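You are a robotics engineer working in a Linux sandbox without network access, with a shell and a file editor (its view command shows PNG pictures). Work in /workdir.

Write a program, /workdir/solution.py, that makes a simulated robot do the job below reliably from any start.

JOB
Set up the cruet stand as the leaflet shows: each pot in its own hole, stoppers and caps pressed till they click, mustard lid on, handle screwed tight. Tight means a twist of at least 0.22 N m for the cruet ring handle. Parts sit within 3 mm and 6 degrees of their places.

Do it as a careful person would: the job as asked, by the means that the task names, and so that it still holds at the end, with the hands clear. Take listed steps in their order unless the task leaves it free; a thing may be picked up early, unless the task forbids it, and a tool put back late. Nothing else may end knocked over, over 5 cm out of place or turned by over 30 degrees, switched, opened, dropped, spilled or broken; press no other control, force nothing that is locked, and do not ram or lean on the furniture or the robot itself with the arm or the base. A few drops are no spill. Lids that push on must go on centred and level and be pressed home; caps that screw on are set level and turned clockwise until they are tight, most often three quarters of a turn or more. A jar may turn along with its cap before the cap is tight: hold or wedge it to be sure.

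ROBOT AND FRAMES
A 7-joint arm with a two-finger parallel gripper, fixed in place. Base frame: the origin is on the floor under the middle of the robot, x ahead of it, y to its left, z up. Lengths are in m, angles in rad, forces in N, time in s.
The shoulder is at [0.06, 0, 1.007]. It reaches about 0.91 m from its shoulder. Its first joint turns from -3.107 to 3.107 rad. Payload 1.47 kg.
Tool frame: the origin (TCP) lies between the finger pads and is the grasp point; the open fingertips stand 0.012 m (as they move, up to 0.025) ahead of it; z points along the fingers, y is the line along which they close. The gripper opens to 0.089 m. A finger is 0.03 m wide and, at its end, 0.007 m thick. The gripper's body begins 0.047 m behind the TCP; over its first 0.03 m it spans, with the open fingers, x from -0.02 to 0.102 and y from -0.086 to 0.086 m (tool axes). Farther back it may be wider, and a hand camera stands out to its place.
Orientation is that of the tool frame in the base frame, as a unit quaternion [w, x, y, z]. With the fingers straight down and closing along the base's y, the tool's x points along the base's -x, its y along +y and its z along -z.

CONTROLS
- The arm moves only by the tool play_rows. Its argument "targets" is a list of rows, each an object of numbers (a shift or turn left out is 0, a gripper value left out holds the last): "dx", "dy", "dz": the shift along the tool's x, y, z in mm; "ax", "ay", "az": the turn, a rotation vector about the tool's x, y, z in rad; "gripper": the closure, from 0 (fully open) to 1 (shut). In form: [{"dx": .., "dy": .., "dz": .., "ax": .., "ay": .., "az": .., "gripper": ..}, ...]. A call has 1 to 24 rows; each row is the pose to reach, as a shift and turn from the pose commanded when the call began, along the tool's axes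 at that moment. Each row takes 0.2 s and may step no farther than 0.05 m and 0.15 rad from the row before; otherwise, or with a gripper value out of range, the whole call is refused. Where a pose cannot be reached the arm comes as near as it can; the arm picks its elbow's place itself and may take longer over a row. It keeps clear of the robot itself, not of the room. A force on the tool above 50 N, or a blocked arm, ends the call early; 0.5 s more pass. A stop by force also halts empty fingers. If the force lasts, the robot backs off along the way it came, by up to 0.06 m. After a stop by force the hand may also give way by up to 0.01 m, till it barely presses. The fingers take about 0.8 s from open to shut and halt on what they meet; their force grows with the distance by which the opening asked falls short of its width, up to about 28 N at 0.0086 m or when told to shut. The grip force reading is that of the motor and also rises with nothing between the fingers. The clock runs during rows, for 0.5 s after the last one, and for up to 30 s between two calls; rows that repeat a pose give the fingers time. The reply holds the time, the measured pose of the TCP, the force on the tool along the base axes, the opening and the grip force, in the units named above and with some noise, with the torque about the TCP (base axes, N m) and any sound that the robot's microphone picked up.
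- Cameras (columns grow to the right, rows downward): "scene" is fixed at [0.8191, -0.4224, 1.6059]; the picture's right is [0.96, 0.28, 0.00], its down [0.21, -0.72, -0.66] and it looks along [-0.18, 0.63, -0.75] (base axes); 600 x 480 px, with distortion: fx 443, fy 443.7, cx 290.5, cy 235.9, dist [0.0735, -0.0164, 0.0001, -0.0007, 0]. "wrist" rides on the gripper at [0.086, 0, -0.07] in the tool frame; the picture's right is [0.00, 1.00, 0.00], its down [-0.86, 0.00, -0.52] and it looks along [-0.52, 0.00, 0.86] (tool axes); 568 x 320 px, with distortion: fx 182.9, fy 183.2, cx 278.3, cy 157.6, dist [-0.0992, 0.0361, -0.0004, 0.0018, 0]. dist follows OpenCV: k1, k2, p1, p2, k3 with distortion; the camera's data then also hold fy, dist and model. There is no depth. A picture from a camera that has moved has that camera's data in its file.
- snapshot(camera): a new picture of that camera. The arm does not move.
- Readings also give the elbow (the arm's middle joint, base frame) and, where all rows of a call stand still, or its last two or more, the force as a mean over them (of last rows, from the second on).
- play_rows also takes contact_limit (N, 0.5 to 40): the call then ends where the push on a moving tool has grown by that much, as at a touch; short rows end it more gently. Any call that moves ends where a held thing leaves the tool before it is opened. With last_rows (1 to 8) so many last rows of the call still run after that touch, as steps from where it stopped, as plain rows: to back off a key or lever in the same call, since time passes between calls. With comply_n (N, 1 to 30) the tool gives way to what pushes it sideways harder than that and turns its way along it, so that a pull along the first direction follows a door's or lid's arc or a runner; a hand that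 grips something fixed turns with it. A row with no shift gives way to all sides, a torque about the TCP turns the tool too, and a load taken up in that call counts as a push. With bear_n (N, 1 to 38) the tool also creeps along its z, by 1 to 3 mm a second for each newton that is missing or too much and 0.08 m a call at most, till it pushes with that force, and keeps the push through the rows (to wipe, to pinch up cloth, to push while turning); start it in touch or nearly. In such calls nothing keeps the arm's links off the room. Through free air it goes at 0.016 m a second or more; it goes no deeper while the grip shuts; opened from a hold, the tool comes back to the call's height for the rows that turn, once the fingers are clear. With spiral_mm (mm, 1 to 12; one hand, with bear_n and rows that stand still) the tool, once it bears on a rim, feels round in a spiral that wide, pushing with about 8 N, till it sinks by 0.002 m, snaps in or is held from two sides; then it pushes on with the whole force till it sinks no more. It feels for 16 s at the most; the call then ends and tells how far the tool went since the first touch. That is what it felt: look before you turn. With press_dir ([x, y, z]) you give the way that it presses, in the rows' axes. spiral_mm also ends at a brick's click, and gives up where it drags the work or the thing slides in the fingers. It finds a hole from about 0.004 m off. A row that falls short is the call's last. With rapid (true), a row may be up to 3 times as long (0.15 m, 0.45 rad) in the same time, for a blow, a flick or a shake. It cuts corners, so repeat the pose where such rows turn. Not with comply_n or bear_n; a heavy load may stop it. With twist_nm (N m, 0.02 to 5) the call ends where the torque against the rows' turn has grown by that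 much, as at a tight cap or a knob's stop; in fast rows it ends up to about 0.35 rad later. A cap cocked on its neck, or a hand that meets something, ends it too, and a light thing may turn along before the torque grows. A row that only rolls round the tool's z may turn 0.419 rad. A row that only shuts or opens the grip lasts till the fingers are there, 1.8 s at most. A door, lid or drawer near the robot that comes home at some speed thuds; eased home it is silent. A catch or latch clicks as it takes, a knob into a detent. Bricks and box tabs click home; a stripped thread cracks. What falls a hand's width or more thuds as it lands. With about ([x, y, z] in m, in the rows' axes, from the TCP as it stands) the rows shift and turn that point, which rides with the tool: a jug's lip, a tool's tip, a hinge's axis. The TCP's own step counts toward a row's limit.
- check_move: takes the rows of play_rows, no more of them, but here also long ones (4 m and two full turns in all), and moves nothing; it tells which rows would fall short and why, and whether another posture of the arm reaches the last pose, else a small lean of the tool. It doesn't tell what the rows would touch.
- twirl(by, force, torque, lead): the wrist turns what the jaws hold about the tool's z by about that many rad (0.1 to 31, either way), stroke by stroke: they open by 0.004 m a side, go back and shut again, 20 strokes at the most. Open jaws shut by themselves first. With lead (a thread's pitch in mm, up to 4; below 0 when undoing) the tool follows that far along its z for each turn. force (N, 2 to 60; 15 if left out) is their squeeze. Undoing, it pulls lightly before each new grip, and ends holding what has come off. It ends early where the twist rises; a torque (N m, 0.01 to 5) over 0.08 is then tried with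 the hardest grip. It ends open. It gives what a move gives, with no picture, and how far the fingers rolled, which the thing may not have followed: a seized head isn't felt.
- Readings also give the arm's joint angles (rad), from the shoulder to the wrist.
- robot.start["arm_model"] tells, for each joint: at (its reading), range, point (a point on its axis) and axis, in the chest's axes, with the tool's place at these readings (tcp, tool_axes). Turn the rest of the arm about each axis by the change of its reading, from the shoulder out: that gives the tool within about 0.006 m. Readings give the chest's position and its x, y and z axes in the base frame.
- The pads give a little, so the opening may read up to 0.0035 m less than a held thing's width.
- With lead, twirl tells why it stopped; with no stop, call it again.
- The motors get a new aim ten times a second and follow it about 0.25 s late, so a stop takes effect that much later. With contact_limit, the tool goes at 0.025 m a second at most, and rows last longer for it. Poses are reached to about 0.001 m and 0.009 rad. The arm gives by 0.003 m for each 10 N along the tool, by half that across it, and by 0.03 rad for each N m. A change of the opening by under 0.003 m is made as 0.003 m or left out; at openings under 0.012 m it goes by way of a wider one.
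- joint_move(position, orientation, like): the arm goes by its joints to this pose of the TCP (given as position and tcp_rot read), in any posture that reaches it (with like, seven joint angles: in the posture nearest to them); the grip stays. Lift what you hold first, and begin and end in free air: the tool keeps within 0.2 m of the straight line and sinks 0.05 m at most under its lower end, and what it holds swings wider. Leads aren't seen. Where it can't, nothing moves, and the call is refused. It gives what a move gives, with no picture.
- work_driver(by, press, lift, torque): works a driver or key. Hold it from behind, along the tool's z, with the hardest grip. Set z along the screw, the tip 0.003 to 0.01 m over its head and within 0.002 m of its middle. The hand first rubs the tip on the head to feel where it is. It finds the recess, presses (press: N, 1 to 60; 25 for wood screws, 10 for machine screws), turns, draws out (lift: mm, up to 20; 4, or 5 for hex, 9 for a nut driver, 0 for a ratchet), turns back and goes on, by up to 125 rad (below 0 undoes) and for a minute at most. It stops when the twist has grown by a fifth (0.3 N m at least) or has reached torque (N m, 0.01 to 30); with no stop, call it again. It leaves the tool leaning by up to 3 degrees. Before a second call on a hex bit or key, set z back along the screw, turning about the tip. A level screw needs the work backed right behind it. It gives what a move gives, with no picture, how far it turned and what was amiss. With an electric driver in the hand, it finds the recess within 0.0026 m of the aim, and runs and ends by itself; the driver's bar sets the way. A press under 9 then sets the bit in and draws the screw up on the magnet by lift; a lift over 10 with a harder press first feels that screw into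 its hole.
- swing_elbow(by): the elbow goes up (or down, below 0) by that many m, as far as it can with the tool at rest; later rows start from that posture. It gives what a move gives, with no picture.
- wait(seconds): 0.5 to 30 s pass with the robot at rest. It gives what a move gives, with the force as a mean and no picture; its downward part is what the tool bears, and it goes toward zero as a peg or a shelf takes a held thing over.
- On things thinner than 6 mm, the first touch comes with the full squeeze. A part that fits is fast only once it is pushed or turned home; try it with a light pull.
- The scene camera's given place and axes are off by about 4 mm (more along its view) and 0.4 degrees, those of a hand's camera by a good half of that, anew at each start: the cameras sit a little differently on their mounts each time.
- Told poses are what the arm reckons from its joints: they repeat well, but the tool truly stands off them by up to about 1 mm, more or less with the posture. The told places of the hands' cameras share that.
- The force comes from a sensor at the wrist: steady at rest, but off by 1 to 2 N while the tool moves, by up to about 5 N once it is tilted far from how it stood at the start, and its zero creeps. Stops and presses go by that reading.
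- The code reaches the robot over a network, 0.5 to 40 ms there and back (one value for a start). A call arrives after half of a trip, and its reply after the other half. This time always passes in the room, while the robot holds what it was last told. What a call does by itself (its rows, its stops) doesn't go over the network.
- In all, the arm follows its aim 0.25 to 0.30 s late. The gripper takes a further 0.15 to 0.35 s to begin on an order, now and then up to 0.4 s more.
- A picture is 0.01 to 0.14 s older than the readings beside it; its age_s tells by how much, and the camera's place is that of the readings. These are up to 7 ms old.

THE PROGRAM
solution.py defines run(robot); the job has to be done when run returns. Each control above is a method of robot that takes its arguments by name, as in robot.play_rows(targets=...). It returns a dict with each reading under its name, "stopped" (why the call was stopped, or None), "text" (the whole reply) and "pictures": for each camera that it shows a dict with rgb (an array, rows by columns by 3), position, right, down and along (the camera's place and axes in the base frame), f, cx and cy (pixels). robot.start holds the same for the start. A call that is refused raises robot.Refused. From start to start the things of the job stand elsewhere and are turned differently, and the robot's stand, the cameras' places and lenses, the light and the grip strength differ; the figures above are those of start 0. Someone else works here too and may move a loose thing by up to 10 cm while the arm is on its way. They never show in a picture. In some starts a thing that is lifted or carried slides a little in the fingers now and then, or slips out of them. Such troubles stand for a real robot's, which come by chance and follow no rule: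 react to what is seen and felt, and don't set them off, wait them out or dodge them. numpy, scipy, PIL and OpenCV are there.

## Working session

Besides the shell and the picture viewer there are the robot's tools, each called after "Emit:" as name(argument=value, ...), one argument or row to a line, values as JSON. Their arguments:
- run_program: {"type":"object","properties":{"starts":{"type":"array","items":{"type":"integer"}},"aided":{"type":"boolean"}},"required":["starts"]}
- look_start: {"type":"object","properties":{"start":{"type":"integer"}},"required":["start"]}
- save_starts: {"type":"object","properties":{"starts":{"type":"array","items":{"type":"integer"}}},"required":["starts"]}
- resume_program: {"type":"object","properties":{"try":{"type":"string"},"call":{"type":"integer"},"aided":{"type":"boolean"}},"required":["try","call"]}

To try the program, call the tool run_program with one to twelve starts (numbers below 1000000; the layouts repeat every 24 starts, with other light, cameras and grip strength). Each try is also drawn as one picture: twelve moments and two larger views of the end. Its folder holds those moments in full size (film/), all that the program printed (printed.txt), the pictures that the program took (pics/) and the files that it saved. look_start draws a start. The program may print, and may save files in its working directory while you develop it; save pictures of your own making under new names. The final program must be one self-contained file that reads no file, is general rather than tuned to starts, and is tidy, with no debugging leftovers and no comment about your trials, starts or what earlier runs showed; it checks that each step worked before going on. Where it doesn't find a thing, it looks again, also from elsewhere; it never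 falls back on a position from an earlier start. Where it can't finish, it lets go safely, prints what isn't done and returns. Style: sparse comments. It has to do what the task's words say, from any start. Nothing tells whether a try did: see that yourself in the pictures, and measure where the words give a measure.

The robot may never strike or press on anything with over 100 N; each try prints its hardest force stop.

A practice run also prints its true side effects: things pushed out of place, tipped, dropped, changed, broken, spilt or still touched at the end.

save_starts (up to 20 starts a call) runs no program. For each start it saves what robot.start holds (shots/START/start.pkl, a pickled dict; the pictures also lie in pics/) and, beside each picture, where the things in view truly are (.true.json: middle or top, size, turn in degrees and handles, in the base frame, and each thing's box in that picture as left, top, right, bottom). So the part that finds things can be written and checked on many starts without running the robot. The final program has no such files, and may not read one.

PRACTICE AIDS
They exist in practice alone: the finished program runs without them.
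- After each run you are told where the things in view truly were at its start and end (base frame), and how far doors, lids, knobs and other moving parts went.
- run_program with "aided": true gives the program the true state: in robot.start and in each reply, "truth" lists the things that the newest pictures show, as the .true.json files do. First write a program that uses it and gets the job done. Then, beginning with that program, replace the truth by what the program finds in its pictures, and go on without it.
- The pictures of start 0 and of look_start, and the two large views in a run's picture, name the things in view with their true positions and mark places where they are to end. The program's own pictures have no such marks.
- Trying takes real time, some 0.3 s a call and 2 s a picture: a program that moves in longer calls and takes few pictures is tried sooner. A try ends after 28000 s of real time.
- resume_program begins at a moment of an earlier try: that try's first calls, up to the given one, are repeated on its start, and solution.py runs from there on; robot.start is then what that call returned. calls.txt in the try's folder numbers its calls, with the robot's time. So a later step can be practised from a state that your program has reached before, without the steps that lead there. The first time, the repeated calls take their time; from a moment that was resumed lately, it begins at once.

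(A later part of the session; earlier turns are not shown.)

```bash
cd /workdir/runs; grep -v '^    \.\|find \|survey\|calibrated' 021_start26/log.txt | cut -c1-150 
```

```text
  examine foot 0.92 lead 0.17 [0.91 0.93] ERR [-0.3  1.9  0. ] tilt 0/0 yaw 0.3
  examine foot 0.92 lead 0.17 [0.9  0.93 0.92] ERR [-1.2  2.4  0. ] tilt 0/0 yaw 0.5
  examine foot 0.92 lead 0.16 [0.91 0.93 0.92 0.89] ERR [-1.   1.9  0.1] tilt 0/0 yaw 0.5
mount [ 1.428 -1.801  3.647] [ 0.031 -2.515  0.901]
========= the sleeve on the foot
  examine sleeve 0.90 lead 0.90 [0.89 0.86] ERR [ 1.4 -0.5  0.3] tilt 180/0
  off seat [ 158.91  -401.146  -13.762] tilt 0
  plan sleeve direct 0.9 best 0.9 
  grasp lean 0 tilt 0 hold [-0.     0.    32.872] opening 48 away [-0.  0.  1.] j7 -1.4
  confirm 0.88 shift 1.8
  confirmed ERR [ 1.3 -0.3  0.1] tilt 180/0
  hold [-0.384  0.    33.322] lean 0.3
  in hand firm 0.28 [0.5 0.  0.5] 0.3 slid 0.29 [-1.5  0.   3.7] -1.5 prior ERR [-0.7 -0.6  0.6] tilt 1/0
  insert lean 0 tilt 0 hold [-0.384  0.    33.322] opening 47 away [-0.  0.  1.] j7 2.6
  in hand firm 0.08 [0.8 0.1 0.8] 0.3 slid 0.06 [ 9.   0.  -1.9] -14.4 prior ERR [ 0.4  2.1 -0.2] tilt 0/1
  truth shifts the hold [ 2.136 -0.    -0.234]
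  stand foot 0.96 ERR [-1.   0.8  0.1] tilt 0/0 yaw -0.0
  in hand firm 0.05 [0.2 0.1 0.3] -0.5 slid 0.04 [ 7.4  0.  -2.4] -13.3 prior ERR [ 0.3 -0.2  0.7] tilt 0/1
  stand foot 0.95 ERR [-0.8  0.9  0.1] tilt 0/0 yaw 0.1
  hold [ 1.752  0.    33.088] lean 0.3
  lowered, left [ 0.706 -0.447  0.263] [-0.1  0.   0.6]
  seated sleeve 0.02 lead 0.02 ERR [18.1 -9.8 -0.2] tilt 180/0
  truly off seat [ 0.763 -0.879 -0.059] ERR [0. 0. 0.] tilt 0/0
  stand foot 0.96 ERR [-0.2  0.9  0.1] tilt 0/0 yaw -0.0
  off seat [ 0.179 -0.896 -0.055] tilt 0
========= the gallery on the foot
  examine gallery 0.96 lead 0.26 [0.94 0.96] ERR [0.6 1.5 0.6] tilt 0/0 yaw -0.5
  off seat [ 208.557 -178.628  -33.414] tilt 0
  plan gallery direct 0.7 best 0.7 
  grasp lean 0 tilt 0 hold [-0.     0.    36.454] opening 46 away [-0. -0.  1.] j7 1.0
  confirm 0.96 shift 0.5
  confirmed ERR [0.8 1.3 0.5] tilt 0/0 yaw -0.4
  hold [-0.112  0.    36.984] lean -0.1
  in hand firm 0.90 [1.3 0.2 0.2] 0.1 slid 0.90 [1.5 0.2 0. ] 0.5 prior ERR [0.4 2.7 0.9] tilt 0/0 yaw -0.0
  insert lean -0 tilt 0 hold [-0.112  0.    36.984] opening 47 away [-0.  0.  1.] j7 -0.5
  in hand firm 0.48 [ 0.6  0.  -0. ] -0.4 slid 0.48 [ 1.8  0.  -0.7] -0.8 prior ERR [-1.9  0.2  0.9] tilt 0/0 yaw -0.1
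  stand foot 0.75 ERR [-1.1  1.8  0.1] tilt 0/0 yaw -0.4
  in hand firm 0.50 [ 0.4  0.  -0. ] -0.1 slid 0.50 [ 1.3  0.  -0.6] 0.9 prior ERR [-1.2  1.   0.4] tilt 0/0 yaw -0.1
  stand foot 0.79 ERR [-0.5  1.6  0.1] tilt 0/0 yaw 0.0
  hold [-0.112  0.    36.984] lean -0.1
  lowered, left [ 0.54  -0.294 26.76 ] [-0.1 -0.2  0.9]
  lowered, left [-3.86  -1.894 -0.14 ] [-0.6  1.4  4.7]
  seated gallery 0.75 lead 0.17 ERR [-0.3  2.2  0.1] tilt 1/0 yaw -0.0
  truly off seat [-3.414 -3.246 -0.056] ERR [0. 0. 0.] tilt 0/0 yaw 0.0
  stand foot 0.16 ERR [2.5 0.9 0.1] tilt 0/0 yaw -0.8
  stand foot 0.57 ERR [-1.4  0.8  0.1] tilt 0/0 yaw 0.4
  seated gallery 0.71 lead 0.17 ERR [-1.2  3.4 -0.1] tilt 1/0 yaw -0.6
  truly off seat [ 2.453 -1.449 -0.056] ERR [0. 0. 0.] tilt 0/0 yaw 0.0
  stand foot 0.24 ERR [-1.4  2.5  0.1] tilt 0/0 yaw 0.4
  off seat [ 1.079 -0.609 -0.056] tilt 0
========= the mustard on the gallery
  examine mustard 0.98 lead 0.34 [0.95 0.96] ERR [0.1 1.1 0.9] tilt 0/0
  off seat [ 228.375 -291.169  -13.164] tilt 0
  plan mustard direct 1.4 best 1.4 
  grasp lean 10 tilt 10 hold [-13.988  -0.     61.79 ] opening 60 away [-0. -0.  1.] j7 0.9
  confirm 0.96 shift 1.1
  confirmed ERR [0.2 0.8 0.8] tilt 0/0
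  hold [-13.776   0.     61.885] lean 9.9
  in hand firm 0.94 [0.9 0.2 0.7] 0.7 slid 0.94 [1.4 0.2 0.4] 1.1 prior ERR [-0.2  2.   0.7] tilt 0/0
  insert lean 10 tilt 10 hold [-13.776   0.     61.885] opening 61 away [-0.  0.  1.] j7 0.6
  in hand firm 0.89 [0.4 0.2 0.8] 1.8 slid 0.89 [-1.2  0.1  1.8] 3.0 prior ERR [-1.6  0.8  1.3] tilt 0/0
  truth shifts the hold [1.239 0.    1.542]
  stand gallery 0.65 ERR [-1.4  2.5  0.1] tilt 0/0 yaw 0.2
  in hand firm 0.91 [-0.6  0.1 -0.8] 1.4 slid 0.92 [-1.8  0.1 -0.5] 3.2 prior ERR [ 0.2  1.4 -0.5] tilt 0/0
  stand gallery 0.52 ERR [-1.5  2.4  0.1] tilt 0/0 yaw 0.3
  hold [-12.536   0.     63.427] lean 9.9
  lowered, left [ 0.196  0.763 26.705] [0.1 0.3 1.2]
  lowered, left [ 2.496 -4.337 -0.795] [2.9 4.4 4.4]
  seated mustard 0.87 lead 0.37 ERR [-0.7  1.4  0.5] tilt 0/0
  truly off seat [ 1.297 -5.269 -0.056] ERR [0. 0. 0.] tilt 0/0
  stand gallery 0.80 ERR [-1.   1.5  0.1] tilt 0/0 yaw -0.4
  stand gallery 0.61 ERR [-1.9  0.8  0.1] tilt 0/0 yaw -0.5
  seated mustard 0.88 lead 0.38 ERR [-0.6  1.1  0.8] tilt 0/0
  truly off seat [-0.885 -1.473 -0.056] ERR [0. 0. 0.] tilt 0/0
  stand gallery 0.80 ERR [-0.8  1.2  0.1] tilt 0/0 yaw -0.3
  off seat [-0.017 -2.51  -0.057] tilt 0
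========= the pepper on the gallery
  examine pepper 0.92 lead 0.05 [0.91 0.9 ] ERR [-0.1  1.3  2. ] tilt 92/90
  off seat [-97.102 163.294  -2.674] tilt 92
  plan pepper direct inf best 5.1 staged
  grasp lean 90 tilt 10 hold [-22.     -0.     17.086] opening 53 away [ 0.1 -0.1  1. ] j7 -0.0
  confirm 0.91 shift 1.0
  confirmed ERR [-0.3  1.2  1.3] tilt 92/90
  hold [-22.023   0.     17.916] lean 89.8
  in hand firm 0.78 [1.1 0.1 0.1] -1.8 slid 0.79 [1.2 0.1 0.9] -3.8 prior ERR [-2.3  0.7  0.4] tilt 92/90
  set down lean 90 tilt 0 hold [-22.023   0.     17.916] opening 54 away [0. 0. 1.] j7 2.1
  examine pepper 0.85 lead 0.06 [0.83 0.87] ERR [-0.3  1.4 -0.2] tilt 93/90
  off seat [-75.494 222.043  -3.642] tilt 93
  plan pepper direct 4.2 best 4.2 
  grasp lean 70 tilt 23 hold [-51.105  -0.     36.503] opening 53 away [0.1 0.  1. ] j7 1.7
  confirm 0.85 shift 2.6
  confirmed ERR [-0.6  1.8  0. ] tilt 89/90
  hold [-52.117   0.     36.598] lean 70.0
  in hand firm 0.75 [0.6 0.1 0.4] 0.4 slid 0.72 [ 9.5  0.1 -8.3] -5.9 prior ERR [-0.6  2.3  0.9] tilt 90/90
  truth shifts the hold [2.496 0.    0.032]
  insert lean 70 tilt 70 hold [-49.62   0.    36.63] opening 54 away [-0. -0.  1.] j7 2.3
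  in hand firm 0.43 [-0.8  0.  -0.6] -0.7 slid 0.46 [-2.9  0.   5.1] -7.9 prior ERR [ 0.5 -1.5  2.7] tilt 0/0
  truth shifts the hold [-3.014 -0.    -0.527]
  stand gallery 0.32 ERR [-0.8 -0.4  0.1] tilt 0/0 yaw -0.0
  in hand firm 0.50 [0.9 0.1 0.6] 0.8 slid 0.48 [ 2.8  0.1 -3.8] 5.0 prior ERR [ 0.4 -0.  -0.4] tilt 0/0
  stand gallery 0.30 ERR [-0.7 -0.9  0.1] tilt 0/0 yaw 0.3
  hold [-52.635   0.     36.103] lean 70.0
  lowered, left [ 0.149 -0.156  0.044] [-1.3  0.3  4.8]
  seated pepper 0.47 lead 0.13 ERR [-8.5 11.1  2.5] tilt 24/0
  truly off seat [ 0.499 -0.378 -0.057] ERR [0. 0. 0.] tilt 0/0
  stand gallery 0.56 ERR [-0.9  1.9  0.1] tilt 0/0 yaw -0.6
  off seat [-0.39  -0.977 -0.057] tilt 0
========= the salt on the gallery
  examine salt 0.91 lead 0.20 [0.88 0.91] ERR [-0.8  1.4  0.8] tilt 0/0
  off seat [-298.334  260.067  -13.289] tilt 0
  plan salt direct 1.2 best 1.2 
  grasp lean 0 tilt 0 hold [-6.    -0.    60.586] opening 53 away [0. 0. 1.] j7 -1.1
  confirm 0.89 shift 0.8
  confirmed ERR [-1.   1.4  0.6] tilt 0/0
  hold [-5.584  0.    60.316] lean -0.1
  in hand firm 0.00 [0.3 0.  0.4] 0.5 slid 0.00 [  7.8   0.  -17.9] 21.2 prior ERR [-1.1  0.3  3.6] tilt 0/0
  truth shifts the hold [-0.995  0.     3.613]
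  insert lean -0 tilt 0 hold [-6.578  0.    63.929] opening 53 away [-0.  0.  1.] j7 2.5
  in hand firm 0.00 [-0.3  0.  -0.5] 0.3 slid 0.00 [ 16.9   0.  -32. ] 47.1 prior ERR [1.1 2.4 0.1] tilt 0/0
  truth shifts the hold [ 2.667 -0.     0.131]
  stand gallery 0.68 ERR [-1.1  1.   0.1] tilt 0/0 yaw 0.1
  in hand firm 0.00 [-0.7 -0.  -1. ] -0.7 slid 0.00 [-5.3  0.  -1.3] 5.0 prior ERR [-0.3 -0.3  0.2] tilt 0/0
  stand gallery 0.57 ERR [-0.4  1.   0.1] tilt 0/0 yaw -0.5
  hold [-3.912  0.    64.06 ] lean -0.1
  lowered, left [ 0.682 -0.969 -0.512] [ 0.3 -1.4  0.7]
  seated salt 0.42 lead 0.12 ERR [-0.1  1.8 -0.5] tilt 0/0
  truly off seat [ 1.522 -0.341 -0.057] ERR [0. 0. 0.] tilt 0/0
  stand gallery 0.78 ERR [0.5 1.7 0.1] tilt 0/0 yaw 0.2
  off seat [-0.271 -1.013 -0.057] tilt 0
========= the lid on the mustard
  examine lid 0.81 lead 0.16 [0.78 0.78] ERR [ 1.   1.2 -0. ] tilt 0/0
  off seat [-128.475 -121.502  -70.057] tilt 0
  plan lid direct 0.2 best 0.2 
  grasp lean 0 tilt 0 hold [-6.    -0.    42.587] opening 36 away [ 0. -0.  1.] j7 -0.1
  confirm 0.77 shift 0.5
  confirmed ERR [ 1.   1.3 -0.2] tilt 0/0
  hold [-5.932  0.    42.51 ] lean -0.3
  in hand firm 0.05 [-0.1  0.  -0.1] 0.0 slid 0.05 [ 1.1  0.  -2.4] 3.1 prior ERR [-1.1  0.9  0.3] tilt 0/0
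  insert lean -0 tilt 0 hold [-5.932  0.    42.51 ] opening 37 away [-0.  0.  1.] j7 2.5
  in hand firm 0.00 [0. 0. 0.] 0.0 slid 0.00 [ 28.    0.  -14.8] 23.9 prior ERR [0.5 1.5 0.8] tilt 0/1
  stand gallery 0.65 ERR [-0.7  0.5  0.1] tilt 0/0 yaw -0.1
  host by net ERR [-0.7 -0.1  0.7] tilt 0/0
  host moved [-0.811  1.437  0.682] ERR [-0.7 -0.1  0.7] tilt 0/0
  in hand firm 0.00 [-0.  0. -0.] 0.0 slid 0.00 [ 29.   -0.  -37.7] 36.1 prior ERR [ 0.4  1.5 -0.1] tilt 0/1
  stand gallery 0.59 ERR [-0.7  0.8  0.1] tilt 0/0 yaw -0.0
  host by net ERR [-0.7 -0.3  1.1] tilt 0/0
  host moved [ 0.677 -0.199 -0.738] ERR [ 0.  0. -0.] tilt 0/0
  hold [-5.932  0.    42.51 ] lean -0.3
  lowered, left [ 0.071 -0.3   -0.875] [-0.4 -0.2  2.8]
  seated lid 0.24 lead 0.01 ERR [ -2.5   3.1 -17.5] tilt 152/0
  truly off seat [-1. -1. -1.] ERR [0. 0. 0.] tilt 0/0
  stand gallery 0.47 ERR [0.1 1.4 0.1] tilt 0/0 yaw -0.7
  off seat [-1.594 -1.183 -1.   ] tilt 0
  press lean 0 tilt 0 hold [-0.     0.    58.359] opening 20 away [0. 0. 1.] j7 -2.2
  seated lid 0.50 lead 0.03 ERR [  5.    3.  -12.8] tilt 148/0
  truly off seat [-0.594 -0.183 -1.   ] ERR [0. 0. 0.] tilt 0/0
  stand gallery 0.39 ERR [-0.1  2.3  0.1] tilt 0/0 yaw -0.3
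  off seat [-0.745  0.8   -1.   ] tilt 0
========= the cap on the pepper
  examine cap 0.87 lead 0.16 [0.84 0.86] ERR [-0.5  0.3  0. ] tilt 0/0
  off seat [-328.476   76.346  -70.015] tilt 0
  plan cap direct 2.2 best 2.2 
  grasp lean 0 tilt 0 hold [ 6.     0.    28.515] opening 54 away [ 0. -0.  1.] j7 0.4
  confirm 0.78 shift 0.3
  confirmed ERR [-0.4  0.4  0. ] tilt 0/0
  hold [ 5.68   0.    29.181] lean 0.2
  in hand firm 0.35 [0.9 0.1 0.5] -0.1 slid 0.42 [-1.5  0.  13.5] 81.0 prior ERR [-1.8  0.9  0.1] tilt 0/0
  insert lean 0 tilt 0 hold [ 5.68   0.    29.181] opening 55 away [ 0. -0.  1.] j7 -0.6
  in hand firm 0.10 [-0.7 -0.  -0.5] -0.0 slid 0.06 [ 15.3  -0.  -28.5] 18.0 prior ERR [-1.3 -0.4 -0.1] tilt 0/0
  stand gallery 0.29 ERR [3.9 1.8 0.1] tilt 0/0 yaw 4.0
  host by net ERR [-0.5  2.3 -0.7] tilt 0/0
  host moved [-0.     1.    -0.057] ERR [ 0.  0. -0.] tilt 0/0
  in hand firm 0.15 [-0.2 -0.  -0.1] -0.0 slid 0.11 [  4.5   0.  -14.3] -8.7 prior ERR [-0.8 -0.3 -0.2] tilt 0/0
  stand gallery 0.45 ERR [0.9 1.4 0.1] tilt 0/0 yaw 0.7
  host by net ERR [-0.6  2.4 -0.6] tilt 0/0
  host moved [-0.  0. -0.] ERR [ 0.  0. -0.] tilt 0/0
  hold [ 5.68   0.    29.181] lean 0.2
  lowered, left [0.685 0.686 1.542] [-0.3 -0.2  1. ]
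  seated cap 0.43 lead 0.01 ERR [ 0.3 -0.1 -8.7] tilt 104/0
  truly off seat [-0. -0.  0.] ERR [0. 0. 0.] tilt 0/0
  stand gallery 0.65 ERR [-1.1  1.2  0.1] tilt 0/0 yaw -0.8
  off seat [-0. -0.  0.] tilt 0
========= the cap on the salt
  examine cap 0.84 lead 0.15 [0.84 0.79] ERR [-1.7  0.5 -0.6] tilt 0/0
  off seat [-230.964  124.183  -70.683] tilt 0
  plan cap direct 2.3 best 2.3 
  grasp lean 0 tilt 0 hold [ 6.     0.    28.515] opening 54 away [-0.  0.  1.] j7 0.1
  confirm 0.78 shift 2.8
  confirmed ERR [-1.5  0.5 -0.9] tilt 0/0
  hold [ 5.913  0.    28.4  ] lean -0.1
  in hand firm 0.40 [0.7 0.  0.4] 0.0 slid 0.56 [-7.   0.  16.1] -21.8 prior ERR [-1.4  0.1 -1. ] tilt 0/0
  insert lean -0 tilt 0 hold [ 5.913  0.    28.4  ] opening 55 away [0. 0. 1.] j7 -1.6
  in hand firm 0.09 [-0.1 -0.  -0. ] 0.0 slid 0.07 [  9.2  -0.  -27.5] -6.0 prior ERR [ 0.3 -0.  -1. ] tilt 0/1
  stand gallery 0.77 ERR [0.6 2.3 0.1] tilt 0/0 yaw -0.2
  host by net ERR [ 0.3  2.1 -0.3] tilt 0/0
  host moved [-0.251  1.676 -0.057] ERR [ 0. -0. -0.] tilt 0/0
  in hand firm 0.07 [-0. -0. -0.] 0.0 slid 0.05 [  5.4  -0.  -22.5] 15.0 prior ERR [ 0.  -0.  -0.9] tilt 0/0
  stand gallery 0.75 ERR [0.5 2.2 0.1] tilt 0/0 yaw -0.1
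  host by net ERR [0.2 2.5 0.1] tilt 0/0
  host moved [-0.33  -2.203 -0.   ] ERR [ 0. -0. -0.] tilt 0/0
  hold [ 5.913  0.    28.4  ] lean -0.1
  lowered, left [0.752 0.009 0.586] [0.1 0.  3.5]
  seated cap 0.55 lead 0.00 ERR [ 2.7  0.2 -1.9] tilt 120/0
  truly off seat [-1. -1.  0.] ERR [0. 0. 0.] tilt 0/0
  stand gallery 0.19 ERR [-1.   1.   0.1] tilt 0/0 yaw -0.9
  off seat [-0.676  1.204  0.   ] tilt 0
========= the vinegar on the gallery
  examine vinegar 0.93 lead 0.29 [0.9  0.91] ERR [-0.8  1.4  0.8] tilt 0/0
  off seat [-120.324  100.686  -13.224] tilt 0
  plan vinegar direct 1.3 best 1.3 
  grasp lean 0 tilt 0 hold [-6.    -0.    75.654] opening 67 away [ 0. -0.  1.] j7 0.6
  confirm 0.94 shift 1.0
  confirmed ERR [-0.5  1.4  0.6] tilt 0/0
  hold [-5.563  0.    75.732] lean 0.1
  in hand firm 0.83 [0.3 0.1 0.4] -0.4 slid 0.83 [-1.3  0.1  3.1] -1.6 prior ERR [-1.6  1.7  0.4] tilt 0/0
  insert lean 0 tilt 0 hold [-5.563  0.    75.732] opening 68 away [-0. -0.  1.] j7 0.9
  in hand firm 0.75 [-0.   0.1  0. ] 0.0 slid 0.78 [-4.3  0.1  3.8] 6.7 prior ERR [-1.5  1.1  0.1] tilt 0/0
  stand gallery 0.08 ERR [ 3.1 -0.7  0.1] tilt 0/0 yaw 8.0
  in hand firm 0.71 [0.  0.2 0.2] 0.1 slid 0.73 [-6.7  0.1  4.7] 12.9 prior ERR [-1.2  1.2  0.3] tilt 0/1
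  stand gallery 0.08 ERR [ 5.6 15.7  0.1] tilt 0/0 yaw -0.7
  hold [-5.563  0.    75.732] lean 0.1
  lowered, left [0.599 0.326 0.802] [0.1 0.  1.1]
  seated vinegar 0.72 lead 0.18 ERR [ 0.   1.3 -0.1] tilt 0/0
  truly off seat [ 0.437 -0.72  -0.057] ERR [0. 0. 0.] tilt 0/0
  stand gallery 0.50 ERR [-1.   1.   0.1] tilt 0/0 yaw -0.3
  off seat [ 1.083 -1.698 -0.057] tilt 0
========= the oil on the gallery
  examine oil 0.90 lead 0.23 [0.89 0.91] ERR [-2.7  1.   0.3] tilt 90/90
  off seat [-220.413  419.785    1.12 ] tilt 90
  plan oil direct 3.6 best 3.6 
  grasp lean 90 tilt 16 hold [-55.667  -0.     15.654] opening 67 away [-0.2 -0.2  1. ] j7 -0.7
  confirm 0.90 shift 2.2
  confirmed ERR [-2.6  1.2  0.4] tilt 90/90
TROUBLE the hand met something at the oil
  examine oil 0.94 lead 0.29 [0.94 0.91] ERR [-1.5  1.1  1.4] tilt 90/90
  off seat [-218.335  420.657    2.055] tilt 90
  plan oil direct 3.3 best 3.3 
  grasp lean 80 tilt 22 hold [-55.003  -0.     26.237] opening 67 away [-0.3 -0.2  0.9] j7 -0.5
  confirm 0.93 shift 1.9
  confirmed ERR [-1.4  1.2  1.4] tilt 90/90
  hold [-55.311   0.     26.678] lean 79.7
TROUBLE the oil slipped out
  examine oil 0.94 lead 0.36 [0.93 0.94] ERR [-1.5  1.4 -0.8] tilt 91/90
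  off seat [-206.85   429.353    1.773] tilt 91
  plan oil direct 3.3 best 3.3 
  grasp lean 80 tilt 21 hold [-55.003  -0.     26.237] opening 67 away [-0.2 -0.2  1. ] j7 -0.7
  confirm 0.92 shift 1.3
  confirmed ERR [-0.9  0.9 -0.5] tilt 90/90
  hold [-53.837   0.     26.479] lean 80.3
  in hand firm 0.73 [ 0.6  0.2 -0.2] -0.7 slid 0.73 [ 0.8  0.3 -0.4] -1.0 prior ERR [-0.6 -0.3 -0.5] tilt 90/90
  insert lean 80 tilt 80 hold [-53.837   0.     26.479] opening 68 away [-0. -0.  1.] j7 2.7
  in hand firm 0.75 [ 0.8  0.3 -0.4] -1.1 slid 0.75 [ 1.2  0.3 -1.1] -1.3 prior ERR [ 1.7 -1.3  0.2] tilt 0/1
  truth shifts the hold [-0.564  0.    -2.084]
  stand gallery 0.10 ERR [1.7 0.1 0.1] tilt 0/0 yaw -0.3
  in hand firm 0.74 [1.6 0.3 0.3] -0.4 slid 0.76 [1.7 0.3 1.7] -1.6 prior ERR [-0.4  0.9  0.7] tilt 0/1
  stand gallery 0.38 ERR [ 2.  -0.1  0.1] tilt 0/0 yaw -0.5
  hold [-54.402   0.     24.395] lean 80.3
  lowered, left [-0.04   0.059  0.801] [-0.3 -0.4  1.7]
TROUBLE there is no place to look from
  seated oil 0.86 lead 0.21 ERR [ 0.   1.7 -0.2] tilt 0/0
  truly off seat [ 0.288 -1.459 -0.057] ERR [0. 0. 0.] tilt 0/0
  stand gallery 0.44 ERR [-0.   2.6  0.1] tilt 0/0 yaw 3.6
  off seat [-0.393 -0.535 -0.057] tilt 0
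========= the stopper on the vinegar
  examine stopper 0.76 lead 0.12 [0.73 0.75] ERR [-1.3  1.1 -0.4] tilt 0/0
  off seat [-378.844  137.058 -117.486] tilt 0
  plan stopper direct 2.1 best 2.1 
  grasp lean 0 tilt 0 hold [ 6.     0.    39.779] opening 44 away [ 0. -0.  1.] j7 0.4
  confirm 0.78 shift 0.2
  confirmed ERR [-1.4  1.1 -0.4] tilt 0/0
  hold [ 6.278  0.    39.858] lean -0.4
  in hand firm 0.59 [0.5 0.2 0.6] 0.1 slid 0.59 [0.3 0.2 1.1] 0.8 prior ERR [-1.4  0.4 -0.5] tilt 0/0
  insert lean -0 tilt 0 hold [ 6.278  0.    39.858] opening 44 away [ 0. -0.  1.] j7 2.8
  in hand firm 0.03 [0.2 0.  0.2] 0.0 slid 0.02 [ 13.3  -0.  -18.8] 0.4 prior ERR [-0.5  1.3 -0.5] tilt 0/0
  stand gallery 0.26 ERR [-0.4  1.6  0.1] tilt 0/0 yaw -0.5
  host by net ERR [-0.9  0.5  0.8] tilt 0/0
  host moved [-0.719  0.405 -0.057] ERR [ 0.  0. -0.] tilt 0/0
  in hand firm 0.04 [0. 0. 0.] 0.0 slid 0.02 [ 30.9   0.  -29.5] 15.6 prior ERR [ 0.   1.6 -0.1] tilt 0/0
  stand gallery 0.51 ERR [-0.6  2.6  0.1] tilt 0/0 yaw 0.2
  host by net ERR [-1.   0.1  0.8] tilt 0/0
  host moved [ 0.187  1.608 -0.   ] ERR [ 0.  0. -0.] tilt 0/0
  hold [ 6.278  0.    39.858] lean -0.4
  lowered, left [0.099 0.593 1.399] [-0.4 -0.5  0.9]
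  seated stopper 0.69 lead 0.03 ERR [-0.5  1.2  0.4] tilt 0/0
  truly off seat [-0. -0.  0.] ERR [0. 0. 0.] tilt 0/0
  stand gallery 0.01 ERR [-1.5 -1.9  0.1] tilt 0/0 yaw 1.9
  off seat [-0.  0.  0.] tilt 0
========= the stopper on the oil
  examine stopper 0.73 lead 0.06 [0.72 0.68] ERR [-1.3  1.   0.3] tilt 0/0
  off seat [-303.262  317.037 -124.798] tilt 0
  plan stopper direct 2.1 best 2.1 
  grasp lean 0 tilt 0 hold [-6.    -0.    39.779] opening 44 away [-0.  0.  1.] j7 -2.8
  confirm 0.68 shift 0.4
  confirmed ERR [-1.3  1.1  0.3] tilt 0/0
  hold [-6.1    0.    39.903] lean 0.2
  in hand firm 0.01 [0. 0. 0.] 0.0 slid 0.01 [0. 0. 0.] 0.0 prior ERR [-0.9  1.3  0.3] tilt 0/0
  insert lean 0 tilt 0 hold [-6.1    0.    39.903] opening 44 away [ 0. -0.  1.] j7 2.4
  in hand firm 0.00 [0. 0. 0.] 0.0 slid 0.00 [ 38.5   0.  -24.1] 21.4 prior ERR [ 0.1  0.6 -0.3] tilt 0/0
  stand gallery 0.17 ERR [-0.4  2.9  0.1] tilt 0/0 yaw -1.8
  host by net ERR [-0.1  1.4  0.4] tilt 0/0
  host moved [ 0.001 -0.002 -0.057] ERR [ 0.  0. -0.] tilt 0/0
  in hand firm 0.00 [0. 0. 0.] 0.0 slid 0.00 [ 60.9   0.  -72.4] 51.4 prior ERR [0.1 0.7 0.1] tilt 0/0
  stand gallery 0.15 ERR [-3.8  4.4  0.1] tilt 0/0 yaw -1.5
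  host by net ERR [-0.3  1.8  0.4] tilt 0/0
  host moved [ 0.001 -0.002 -0.   ] ERR [ 0.  0. -0.] tilt 0/0
  hold [-6.1    0.    39.903] lean 0.2
  lowered, left [0.661 0.633 1.381] [-0.4 -0.2  1.3]
  seated stopper 0.46 lead 0.01 ERR [-0.8 -0.6  4.7] tilt 70/0
  truly off seat [-0.    -0.     0.001] ERR [0. 0. 0.] tilt 0/0
  stand gallery 0.35 ERR [-2.9  3.9  0.1] tilt 0/0 yaw -1.8
  off seat [ 0.002 -0.004  0.001] tilt 0
========= the handle on the gallery
  examine handle 0.66 lead 0.44 [0.64 0.67] ERR [-0.2  0.  -0.4] tilt 87/88
  off seat [ -63.106 -280.32   -69.548] tilt 87
  plan handle direct 3.6 best 3.6 
  grasp lean -30 tilt 57 hold [13.5   -0.    57.174] opening 32 away [ 0. -0.  1.] j7 2.9
  confirm 0.61 shift 1.2
  confirmed ERR [-0.7  0.5  0.2] tilt 87/88
  hold [12.969  0.    57.163] lean -30.2
  in hand firm 0.09 [-0.1  0.  -0.2] 0.0 slid 0.11 [-19.5   0.    8. ] -10.5 prior ERR [-0.5  0.5  0.1] tilt 87/89
  insert lean -30 tilt 30 hold [12.969  0.    57.163] opening 33 away [-0.   0.5  0.9] j7 -0.7
  in hand firm 0.03 [-0.2 -0.  -0.4] 0.0 slid 0.03 [13.6 -0.  -8.3] -13.6 prior ERR [-1.  -0.3  1. ] tilt 0/1
  stand gallery 0.19 ERR [-1.7  1.   0.1] tilt 0/0 yaw -0.6
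  in hand firm 0.02 [0. 0. 0.] -0.0 slid 0.02 [0. 0. 0.] -0.0 prior ERR [-1.1 -0.5  0.3] tilt 0/1
  stand gallery 0.08 ERR [-3.2 -0.5  0.1] tilt 0/0 yaw -0.0
  hold [12.969  0.    57.163] lean -30.2
  lowered, left [ 0.102  0.184 15.822] [-0.7  0.1  0.6]
  lowered, left [-0.298  0.484  5.222] [-0.3  0.   1.4]
  seated handle 0.20 lead 0.05 ERR [ 0.8 -1.9 -0.2] tilt 5/0
  truly off seat [-0.094  0.577  5.445] ERR [0. 0. 0.] tilt 0/0
  stand gallery 0.35 ERR [1.  4.5 0.1] tilt 1/0 yaw -1.4
  off seat [-0.094  0.577  5.447] tilt 0
  grasp lean -0 tilt nan hold [ -0.169   0.168 110.001] opening 40 away [0. 0. 1.] j7 0.7
  twist 0.35
  twist 0.24
  twist 0.40
  twist 0.63
  twist 0.67
  turned 4.06
  seated handle 0.08 lead 0.00 ERR [ 18.1 -21.1 -24.5] tilt 0/0
  truly off seat [-0.094 -0.423  0.447] ERR [0. 0. 0.] tilt 0/0
  stand gallery 0.33 ERR [-1.8 -1.3  0.1] tilt 1/0 yaw 1.4
  off seat [-0.094 -0.423  0.45 ] tilt 0
END, cpu 68
```

View /workdir/runs/021_start26/film.png

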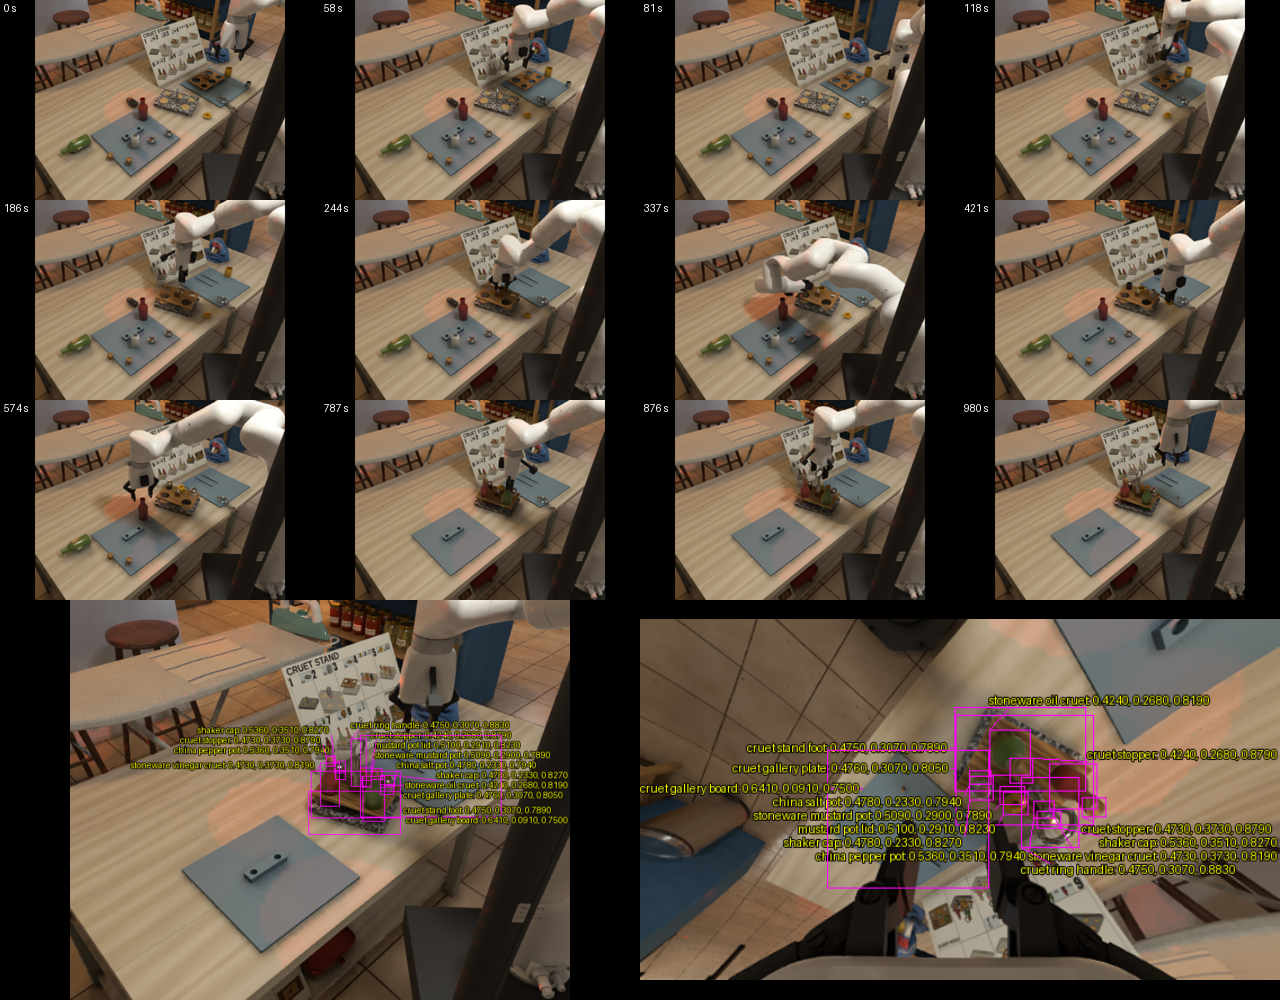

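```bash
cd /workdir/runs; show(){ grep -B$3 -A$4 -m$5 "$2" $1/log.txt | cut -c1-210; echo ----; }; show 021_start26 "hand met" 7 0 1; show 021_start26 "slipped out" 7 0 1; show 021_start26 "no place to look" 3 3 1; show 021_start26 "lowered, left . 0.071" 1 9 1; show 021_start26 "press lean" 0 14 1; show 021_start26 "lowered, left .0.685" 1 9 1; show 021_start26 "lowered, left . 0.196" 1 5 1
```

```text
    . 449 picture #113
  confirm 0.90 shift 2.2
  confirmed ERR [-2.6  1.2  0.4] tilt 90/90
    . 450 618.6 play_rows {'n': 4, 'to': [0.7, 6.5, 25.7, 0.427, -0.006, 0.003]} [0.1548, 0.7231, 0.823] [0.0, 0.2, 0.2] 0.068 out of reach, approached as far as the arm can: row 3 (row 3: the arm is stretched;
    . 451 619.5 play_rows {'contact_limit': 5, 'n': 10, 'to': [0.2, 14.1, 42.7, 0.194, -0.008, -0.003]} [0.1551, 0.7227, 0.8215] [0.0, 0.5, 0.1] 0.068 out of reach, approached as far as the arm can: row 1 (row 
    . 452 620.3 play_rows {'n': 1, 'to': [0.245]} [0.155, 0.7228, 0.8218] [0.0, 0.3, 0.1] 0.068
    . 453 621.1 play_rows {'n': 2, 'to': [0.6, 0.6, -14.8, 0.193, -0.006, -0.003]} [0.1548, 0.7219, 0.8216] [0.2, 0.3, 0.3] 0.068 out of reach, approached as far as the arm can: row 1 (row 1: the arm is stretch
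TROUBLE the hand met something at the oil
----
    . 463 634.9 play_rows {'contact_limit': 5, 'n': 7, 'to': [6.8, -0.9, 32.9, 0.003, 0.004, -0.003]} [0.1595, 0.73, 0.7822] [0.0, 0.2, 0.2] 0.068
    . 464 635.6 play_rows {'contact_limit': 5, 'n': 1, 'to': [0.5, -0.4, 2.7, 0.003, 0.001, 0.006]} [0.1601, 0.731, 0.779] [0.2, 0.1, 0.1] 0.068
    . 465 636.4 play_rows {'contact_limit': 5, 'n': 1, 'to': [-0.4, -0.3, -0.6, -0.003, 0.001, -0.005]} [0.16, 0.7303, 0.7799] [0.3, 0.0, -0.1] 0.068
    . 466 637.2 play_rows {'contact_limit': 5, 'n': 1, 'to': [0.2, -0.1, 0.3, -0.003, -0.005, 0.003]} [0.1597, 0.7303, 0.7794] [0.2, 0.1, 0.4] 0.068
    . 467 639.1 play_rows {'n': 1, 'to': [1.0]} [0.1592, 0.7304, 0.7794] [0.0, 0.1, 0.5] 0.0469
  hold [-55.311   0.     26.678] lean 79.7
    . 468 640.6 play_rows {'n': 5, 'to': [-7.8, 18.8, -45.7, 0.0, 0.0, 0.0]} [0.1595, 0.7296, 0.8222] [0.1, 0.2, 0.1] 0.0201 stopped in row 5: the held thing left the tool; the commanded pose is now the measure
TROUBLE the oil slipped out
----
  lowered, left [-0.04   0.059  0.801] [-0.3 -0.4  1.7]
    . 500 682.5 play_rows {'n': 1, 'to': [0.235]} [0.4115, 0.2783, 0.8206] [-0.3, -1.0, 1.2] 0.068
    . 501 684.0 play_rows {'n': 5, 'to': [59.2, -0.1, -9.9, 0.0, 0.0, 0.0]} [0.4116, 0.2779, 0.8808] [-0.3, -1.1, 1.0] 0.068
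TROUBLE there is no place to look from
    . 502 687.2 play_rows {'contact_limit': 15, 'n': 2, 'to': [49.3, -0.1, -8.2, 0.0, 0.0, 0.0]} [0.4119, 0.2784, 0.9307] [-0.3, -0.9, 1.3] 0.068
    . 503 688.3 joint_move {} [0.4118, 0.2782, 0.9614] [-0.2, -1.3, 1.4] 0.068
    . 504 689.8 joint_move {'offlike': np.float64(0.1)} [0.394, 0.2296, 0.9247] [0.1, -0.5, 0.7] 0.068
----
    . 290 431.8 play_rows {'contact_limit': 5, 'comply_n': 3, 'n': 4, 'to': [0.1, -0.1, 11.6, 0.0, 0.0, 0.0]} [0.5067, 0.284, 0.8516] [-0.4, 0.1, 2.4] 0.016
  lowered, left [ 0.071 -0.3   -0.875] [-0.4 -0.2  2.8]
    . 291 432.9 play_rows {'n': 3, 'to': [1.1, 0.7, 5.0, 0.0, 0.0, 0.0]} [0.5069, 0.2839, 0.8515] [-1.5, -0.4, 9.9] 0.016
    . 292 434.1 play_rows {'n': 3, 'to': [1.3, 0.8, 5.0, 0.0, 0.0, 0.0]} [0.507, 0.2839, 0.8514] [-2.2, -0.8, 16.3] 0.016
    . 293 435.3 play_rows {'n': 3, 'to': [1.4, 1.0, 5.0, 0.0, 0.0, 0.0]} [0.507, 0.2841, 0.8511] [-2.0, -0.9, 23.3] 0.0156
    . 294 436.3 play_rows {'n': 2, 'to': [1.1, 0.7, 3.5, 0.0, 0.0, 0.0]} [0.5072, 0.2841, 0.8504] [-1.6, -1.5, 26.0] 0.0156
    . 295 437.2 play_rows {'n': 2, 'to': [0.9, 0.5, 2.4, 0.0, 0.0, 0.0]} [0.507, 0.2842, 0.848] [-0.1, -0.1, 25.8] 0.0156
    . 296 438.4 play_rows {'n': 3, 'to': [-2.9, -1.9, -12.5, 0.0, 0.0, 0.0]} [0.5069, 0.2842, 0.8481] [2.0, 1.3, 7.7] 0.0156
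    . 297 439.2 play_rows {'n': 1, 'to': [-1.1, -0.7, -3.5, 0.0, 0.0, 0.0]} [0.5065, 0.284, 0.8481] [1.2, 1.8, 3.6] 0.0156
    . 298 440.0 play_rows {'n': 1, 'to': [-0.6, -0.3, -1.5, 0.0, 0.0, 0.0]} [0.5061, 0.2841, 0.8484] [1.5, 2.3, 1.9] 0.0156
    . 299 441.4 play_rows {'n': 1, 'to': [0.583]} [0.5048, 0.2831, 0.847] [0.3, 0.4, 0.1] 0.0371
----
  press lean 0 tilt 0 hold [-0.     0.    58.359] opening 20 away [0. 0. 1.] j7 -2.2
    . 307 453.0 play_rows {'n': 1, 'to': [1.0]} [0.42, 0.3207, 1.0479] [0.2, 0.4, -0.1] 0.0
    . 308 454.3 joint_move {} [0.5082, 0.2887, 0.8972] [0.2, -0.2, 0.3] 0.0
    . 309 picture #80
    . 310 455.2 play_rows {'n': 1, 'to': [0.3, 0.3, 29.8, -0.002, -0.002, 0.001]} [0.5075, 0.2892, 0.8683] [0.1, -0.1, -0.4] 0.0
    . 311 456.0 play_rows {'n': 1, 'to': [-0.5, 0.0, 0.9, 0.0, 0.002, 0.001]} [0.5083, 0.2892, 0.8664] [-0.1, 0.3, 0.1] 0.0
    . 312 456.8 play_rows {'n': 1, 'to': [0.2, -0.3, -1.0, 0.0, 0.002, 0.001]} [0.5083, 0.2894, 0.8676] [0.1, 0.4, 0.3] 0.0
    . 313 458.4 play_rows {'contact_limit': 4, 'n': 6, 'to': [0.0, -0.0, 12.0, 0.0, 0.0, 0.0]} [0.5079, 0.2899, 0.8626] [0.1, 0.1, 0.7] 0.0 stopped in row 5: the force on the tool changed by as much as was aske
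    . 314 459.6 play_rows {'n': 3, 'to': [0.7, -1.1, 5.0, 0.0, 0.0, 0.0]} [0.5081, 0.2896, 0.8625] [-0.8, 0.3, 7.6] 0.0
    . 315 460.8 play_rows {'n': 3, 'to': [0.8, -1.1, 5.0, 0.0, 0.0, 0.0]} [0.508, 0.2896, 0.8625] [-0.9, 0.1, 14.4] 0.0
    . 316 461.9 play_rows {'n': 3, 'to': [0.8, -1.2, 5.0, 0.0, 0.0, 0.0]} [0.5081, 0.2896, 0.8624] [-2.0, -0.4, 21.5] 0.0
    . 317 463.1 play_rows {'n': 3, 'to': [1.0, -1.3, 5.0, 0.0, 0.0, 0.0]} [0.508, 0.2898, 0.8624] [-2.3, -1.8, 28.5] 0.0
    . 318 464.3 play_rows {'n': 3, 'to': [0.9, -1.6, 5.0, 0.0, 0.0, 0.0]} [0.5082, 0.2897, 0.8623] [-3.4, -1.4, 35.5] 0.0
    . 319 465.5 play_rows {'n': 3, 'to': [1.1, -1.6, 4.9, 0.0, 0.0, 0.0]} [0.508, 0.2898, 0.8623] [-2.5, -1.8, 40.7] 0.0
    . 320 466.4 play_rows {'n': 2, 'to': [0.7, -1.1, 2.8, 0.0, 0.0, 0.0]} [0.5081, 0.2898, 0.8623] [-2.6, -1.6, 44.6] 0.0
----
    . 359 509.9 play_rows {'contact_limit': 5, 'comply_n': 3, 'n': 5, 'to': [-0.0, 0.0, 13.2, 0.0, 0.0, 0.0]} [0.5348, 0.3462, 0.8487] [-0.2, 0.2, 1.0] 0.0337 stopped in row 5: the force on the tool changed by 
  lowered, left [0.685 0.686 1.542] [-0.3 -0.2  1. ]
    . 360 511.0 play_rows {'n': 3, 'to': [-1.1, -0.7, 5.0, 0.0, 0.0, 0.0]} [0.5347, 0.3462, 0.8484] [-1.0, -0.1, 7.1] 0.0337
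    . 361 512.2 play_rows {'n': 3, 'to': [-1.2, -0.9, 5.0, 0.0, 0.0, 0.0]} [0.5342, 0.3461, 0.8472] [-1.6, -0.4, 12.9] 0.0337 heard: snap
    . 362 513.2 play_rows {'n': 2, 'to': [1.1, 0.6, -5.9, 0.0, 0.0, 0.0]} [0.5343, 0.3462, 0.8473] [0.3, 0.9, 4.4] 0.0337
    . 363 514.0 play_rows {'n': 1, 'to': [0.4, 0.2, -1.7, 0.0, 0.0, 0.0]} [0.5344, 0.3463, 0.8474] [0.2, 0.4, 2.3] 0.0337
    . 364 515.1 play_rows {'n': 1, 'to': [0.384]} [0.5339, 0.3455, 0.8464] [0.2, 0.4, 0.1] 0.0544
    . 365 516.7 play_rows {'n': 5, 'to': [0.2, -0.1, -60.0, 0.0, 0.0, 0.0]} [0.5341, 0.3458, 0.9061] [0.3, 0.3, 0.0] 0.0544
    . 366 517.7 joint_move {} [0.5293, 0.3355, 0.8829] [0.4, 0.7, -0.3] 0.0544
    . 367 picture #90
    . 368 521.9 joint_move {} [0.5364, 0.3698, 0.8829] [0.1, 0.0, -0.4] 0.0544
----
    . 144 224.5 play_rows {'contact_limit': 5, 'comply_n': 3, 'n': 14, 'to': [-6.9, -0.1, 38.8, 0.0, 0.0, 0.0]} [0.5093, 0.2952, 0.8534] [0.1, 0.6, 0.6] 0.0401 stopped in row 7: the force on the tool changed by
  lowered, left [ 0.196  0.763 26.705] [0.1 0.3 1.2]
    . 145 243.7 play_rows {'bear_n': 8, 'spiral_mm': 4, 'n': 3, 'to': []} [0.5116, 0.2901, 0.826] [3.8, 5.0, 6.1] 0.0401 the tool went since the first touch: [0.0018, -0.0056, 0.0]
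    . 146 244.4 play_rows {'n': 1, 'to': [1.3, -0.3, -3.0, 0.0, 0.0, 0.0]} [0.5116, 0.2901, 0.8259] [3.4, 5.2, 1.9] 0.0401
    . 147 245.2 play_rows {'contact_limit': 5, 'comply_n': 3, 'n': 1, 'to': [-0.2, 0.0, 1.2, 0.0, 0.0, 0.0]} [0.5116, 0.2901, 0.8259] [2.9, 4.7, 3.8] 0.0401
  lowered, left [ 2.496 -4.337 -0.795] [2.9 4.4 4.4]
    . 148 246.0 play_rows {'n': 1, 'to': [1.2, -0.8, -1.5, 0.0, 0.0, 0.0]} [0.5117, 0.2902, 0.8258] [2.2, 4.0, 1.6] 0.0401
----
```

```bash
cd /workdir/runs; for s in 28 29 30; do echo "### $s"; grep 'TROUBLE\|SEEK\|REFUSED\|====\|plan \|lowered\|twist \|turned\|press lean\|mount\|truth moved\|heard' 021_start$s/log.txt | sed 's/.*heard/heard/' | cut -c1-90 | awk '/=====/{printf "\n%s:",$3;next}{gsub(/  +/," ");printf " |%s",$0}'; echo; done
```

```text
### 28
 |mount [-0.234 0.574 -1.25 ] [-5.315 4.122 -7.704]
sleeve: | plan sleeve direct 0.9 best 0.9  | lowered, left [-0.716 -0.374 0.909] [-0.4 -0.3 0.6]
gallery: | plan gallery direct 1.0 best 1.0  | lowered, left [-0.453 0.158 0.281] [ 1.5 0.8 -0.4]
mustard: | plan mustard direct 1.1 best 1.1  | lowered, left [0.163 0.103 0.371] [-0.2 -0.2 1. ]
pepper: | plan pepper direct 1.2 best 1.2  | lowered, left [ 0.078 -0.204 0.063] [-0.6 -0.7 4.4]
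salt: |SEEK salt | plan salt direct 1.2 best 1.2  | lowered, left [ 0.763 0.633 -0.201] [-0.5 -0.3 3.4]
lid: | plan lid direct 0.2 best 0.2  | lowered, left [ 0.457 0.278 -0.947] [-0.5 0. 1.7] | press lean 0 tilt 0 hold [-0. 0. 58.359] opening 20 away [ 0. -0. 1.] j7 2.3
cap: | plan cap direct 2.5 best 2.5  | lowered, left [0.719 0.041 0.823] [-0.2 -0.1 1.3] |heard: snap
cap: | plan cap direct 2.2 best 2.2  | lowered, left [ 0.199 -0.159 1.837] [ 0. -0.2 0.8] |heard: snap
vinegar: | plan vinegar direct 1.5 best 1.5  | lowered, left [ 0.399 -0.076 -0.452] [-0.8 -0.7 3.6]
oil: | plan oil direct 1.5 best 1.5  | lowered, left [-0.209 0.195 1.038] [0. 0.2 1.9]
stopper: | plan stopper direct inf best 20.0 staged |TROUBLE the stopper cannot be gripped where it is | plan stopper direct inf best 20.0 staged |TROUBLE the stopper cannot be gripped where it is | plan stopper direct inf best 20.0 staged |TROUBLE the stopper cannot be gripped where it is | plan stopper direct inf best 20.0 staged |TROUBLE the stopper cannot be gripped where it is | plan stopper direct inf best 20.0 staged |TROUBLE the stopper cannot be gripped where it is | plan stopper direct inf best 20.0 staged |TROUBLE the stopper cannot be gripped where it is | plan stopper direct inf best 20.0 staged |TROUBLE the stopper cannot be gripped where it is | plan stopper direct inf best 20.0 staged |TROUBLE the stopper cannot be gripped where it is
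### 29
 |mount [ 0.218 -0.671 1.105] [-0.827 -2.472 5.557]
sleeve: |SEEK sleeve | truth moved mustard | plan sleeve direct 0.9 best 0.9  | lowered, left [ 0.123 0.825 53.904] [-0.2 0.3 0.2] | lowered, left [-2.977 -1.275 -2.496] [-0.1 -4.2 -0.6]
gallery: | plan gallery direct 0.7 best 0.7  | lowered, left [-0.229 0.706 -0.333] [-0.7 0.3 0.5]
mustard: | plan mustard direct 1.1 best 1.1  | lowered, left [-0.011 0.07 -0. ] [-0.7 -0.6 3.5]
pepper: | plan pepper direct 1.2 best 1.2  | lowered, left [ 0.239 0.534 -0.203] [-0.9 -0.1 2.8]
salt: | plan salt direct 4.4 best 4.4  | lowered, left [-0.005 0.302 -0.802] [-0.3 -0.2 0.2]
lid: | plan lid direct 0.2 best 0.2  | lowered, left [ 0.411 0.377 -0.551] [-0.5 -0.6 3.4] | press lean 0 tilt 0 hold [-0. 0. 58.359] opening 20 away [-0. 0. 1.] j7 -2.5
cap: | plan cap direct 2.5 best 2.5  | lowered, left [0.489 0.061 0.355] [-0.9 -0.7 3.9] |heard: snap
cap: | plan cap direct 2.4 best 2.4  | lowered, left [ 1.078 1.384 10.044] [0.5 0.3 0.1] |heard: snap stopped in row 3: it sank and bears again, or is held from two sides; the comm | lowered, left [1.778 4.484 1.044] [-1.3 -0.4 -0.1] | press lean 0 tilt 0 hold [-0. 0. 48.359] opening 20 away [0. 0. 1.] j7 -1.8
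vinegar: | plan vinegar direct 1.3 best 1.3  |TROUBLE the vinegar is not where it was |SEEK vinegar | plan vinegar direct 7.0 best 4.2 staged | plan vinegar direct 3.0 best 3.0  | lowered, left [ 0.694 0.301 31.988] [0.3 0.9 1.9] | lowered, left [ 1.494 2.601 -0.612] [0.1 0.1 0.4]
oil: | plan oil direct 1.3 best 1.3  | lowered, left [0.889 1.348 0.203] [-0.8 -0.9 4.2]
stopper: | plan stopper direct 2.1 best 2.1  | lowered, left [0.716 0.541 0.881] [ 0.1 -0.5 0.8] |heard: snap
stopper: | plan stopper direct 2.1 best 2.1  | lowered, left [-0.212 0.386 0.932] [ 0. -0.1 1.1] |heard: snap
handle: | plan handle direct 7.7 best 5.5 staged | plan handle direct 4.1 best 4.1  | lowered, left [-0.243 -0.957 6.212] [ 0.2 -0.4 1.8] | . 713 963.1 play_rows {'twist_nm': 0.15, 'n': 16, 'to': [np.float64(3.056)]} [0.5017,  | twist 0.35 | twist 0.42 | twist 0.50 | turned 3.93
### 30
 |mount [ 3.362 -0.611 4.131] [-1.613 -0.325 4.753]
sleeve: | plan sleeve direct 0.9 best 0.9  | lowered, left [ 0.771 -0.378 55.133] [-0.2 -0.5 0.6] | lowered, left [ 0.171 -1.478 0.233] [0. 0.1 0.3]
gallery: | plan gallery direct 1.3 best 1.3  | lowered, left [ 0.45 0.241 28.599] [ 0.1 -0.1 1.3] | lowered, left [-0.95 -0.859 0.199] [-0.9 -0.9 3.1]
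mustard: | plan mustard direct 1.2 best 1.2  | lowered, left [0.61 0.097 0.317] [-1.1 -0.2 3.6]
pepper: |SEEK pepper |SEEK pepper | plan pepper direct 5.4 best 5.4  |TROUBLE the pepper slipped out |SEEK pepper | plan pepper direct 5.3 best 5.3  | lowered, left [-0.174 -0.492 -1.134] [ 0.1 -0.4 1.8]
salt: | plan salt direct 1.2 best 1.2  | lowered, left [ 0.808 -0.299 -0.159] [-1.3 -1. 4.4]
lid: | plan lid direct 0.4 best 0.4  | lowered, left [ 1.371 -0.333 0.48 ] [-1.1 -0.2 4.3] | press lean 0 tilt 0 hold [-0. 0. 58.359] opening 20 away [0. 0. 1.] j7 1.7
cap: | plan cap direct 2.2 best 2.2  | lowered, left [0.529 0.316 1.425] [-0.4 0. 1. ] |heard: snap
cap: | plan cap direct 2.8 best 2.8  | lowered, left [0.569 0.364 0.099] [-1.4 -0.8 3.7] |heard: snap
vinegar: | plan vinegar direct 1.3 best 1.3  | lowered, left [0.274 0.16 0.215] [-0.2 -0.3 3.9]
oil: | plan oil direct 1.3 best 1.3  | lowered, left [0.087 0.273 0.394] [-1.9 -1.3 3.9]
stopper: | plan stopper direct 2.1 best 2.1  | lowered, left [ 0.348 -0.203 0.852] [-0.5 0.1 4.3] | press lean 0 tilt 0 hold [-0. 0. 58.359] opening 20 away [0. 0. 1.] j7 1.0 |heard: snap
stopper: | plan stopper direct 2.1 best 2.1  | lowered, left [0.241 0.031 1.514] [0.2 0.1 1. ] |heard: snap
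handle: | plan handle direct 3.8 best 3.8  | lowered, left [ 0.738 -0.663 17.381] [0. 0. 0.1] | lowered, left [ 0.838 -0.863 5.381] [0.1 0.2 1.4] | . 766 1048.2 play_rows {'twist_nm': 0.15, 'n': 16, 'to': [np.float64(3.126)]} [0.5806, | twist 0.17 | twist 0.32 | twist 0.31 | twist 0.41 | twist 0.49 | twist 0.67 | turned 3.97
```

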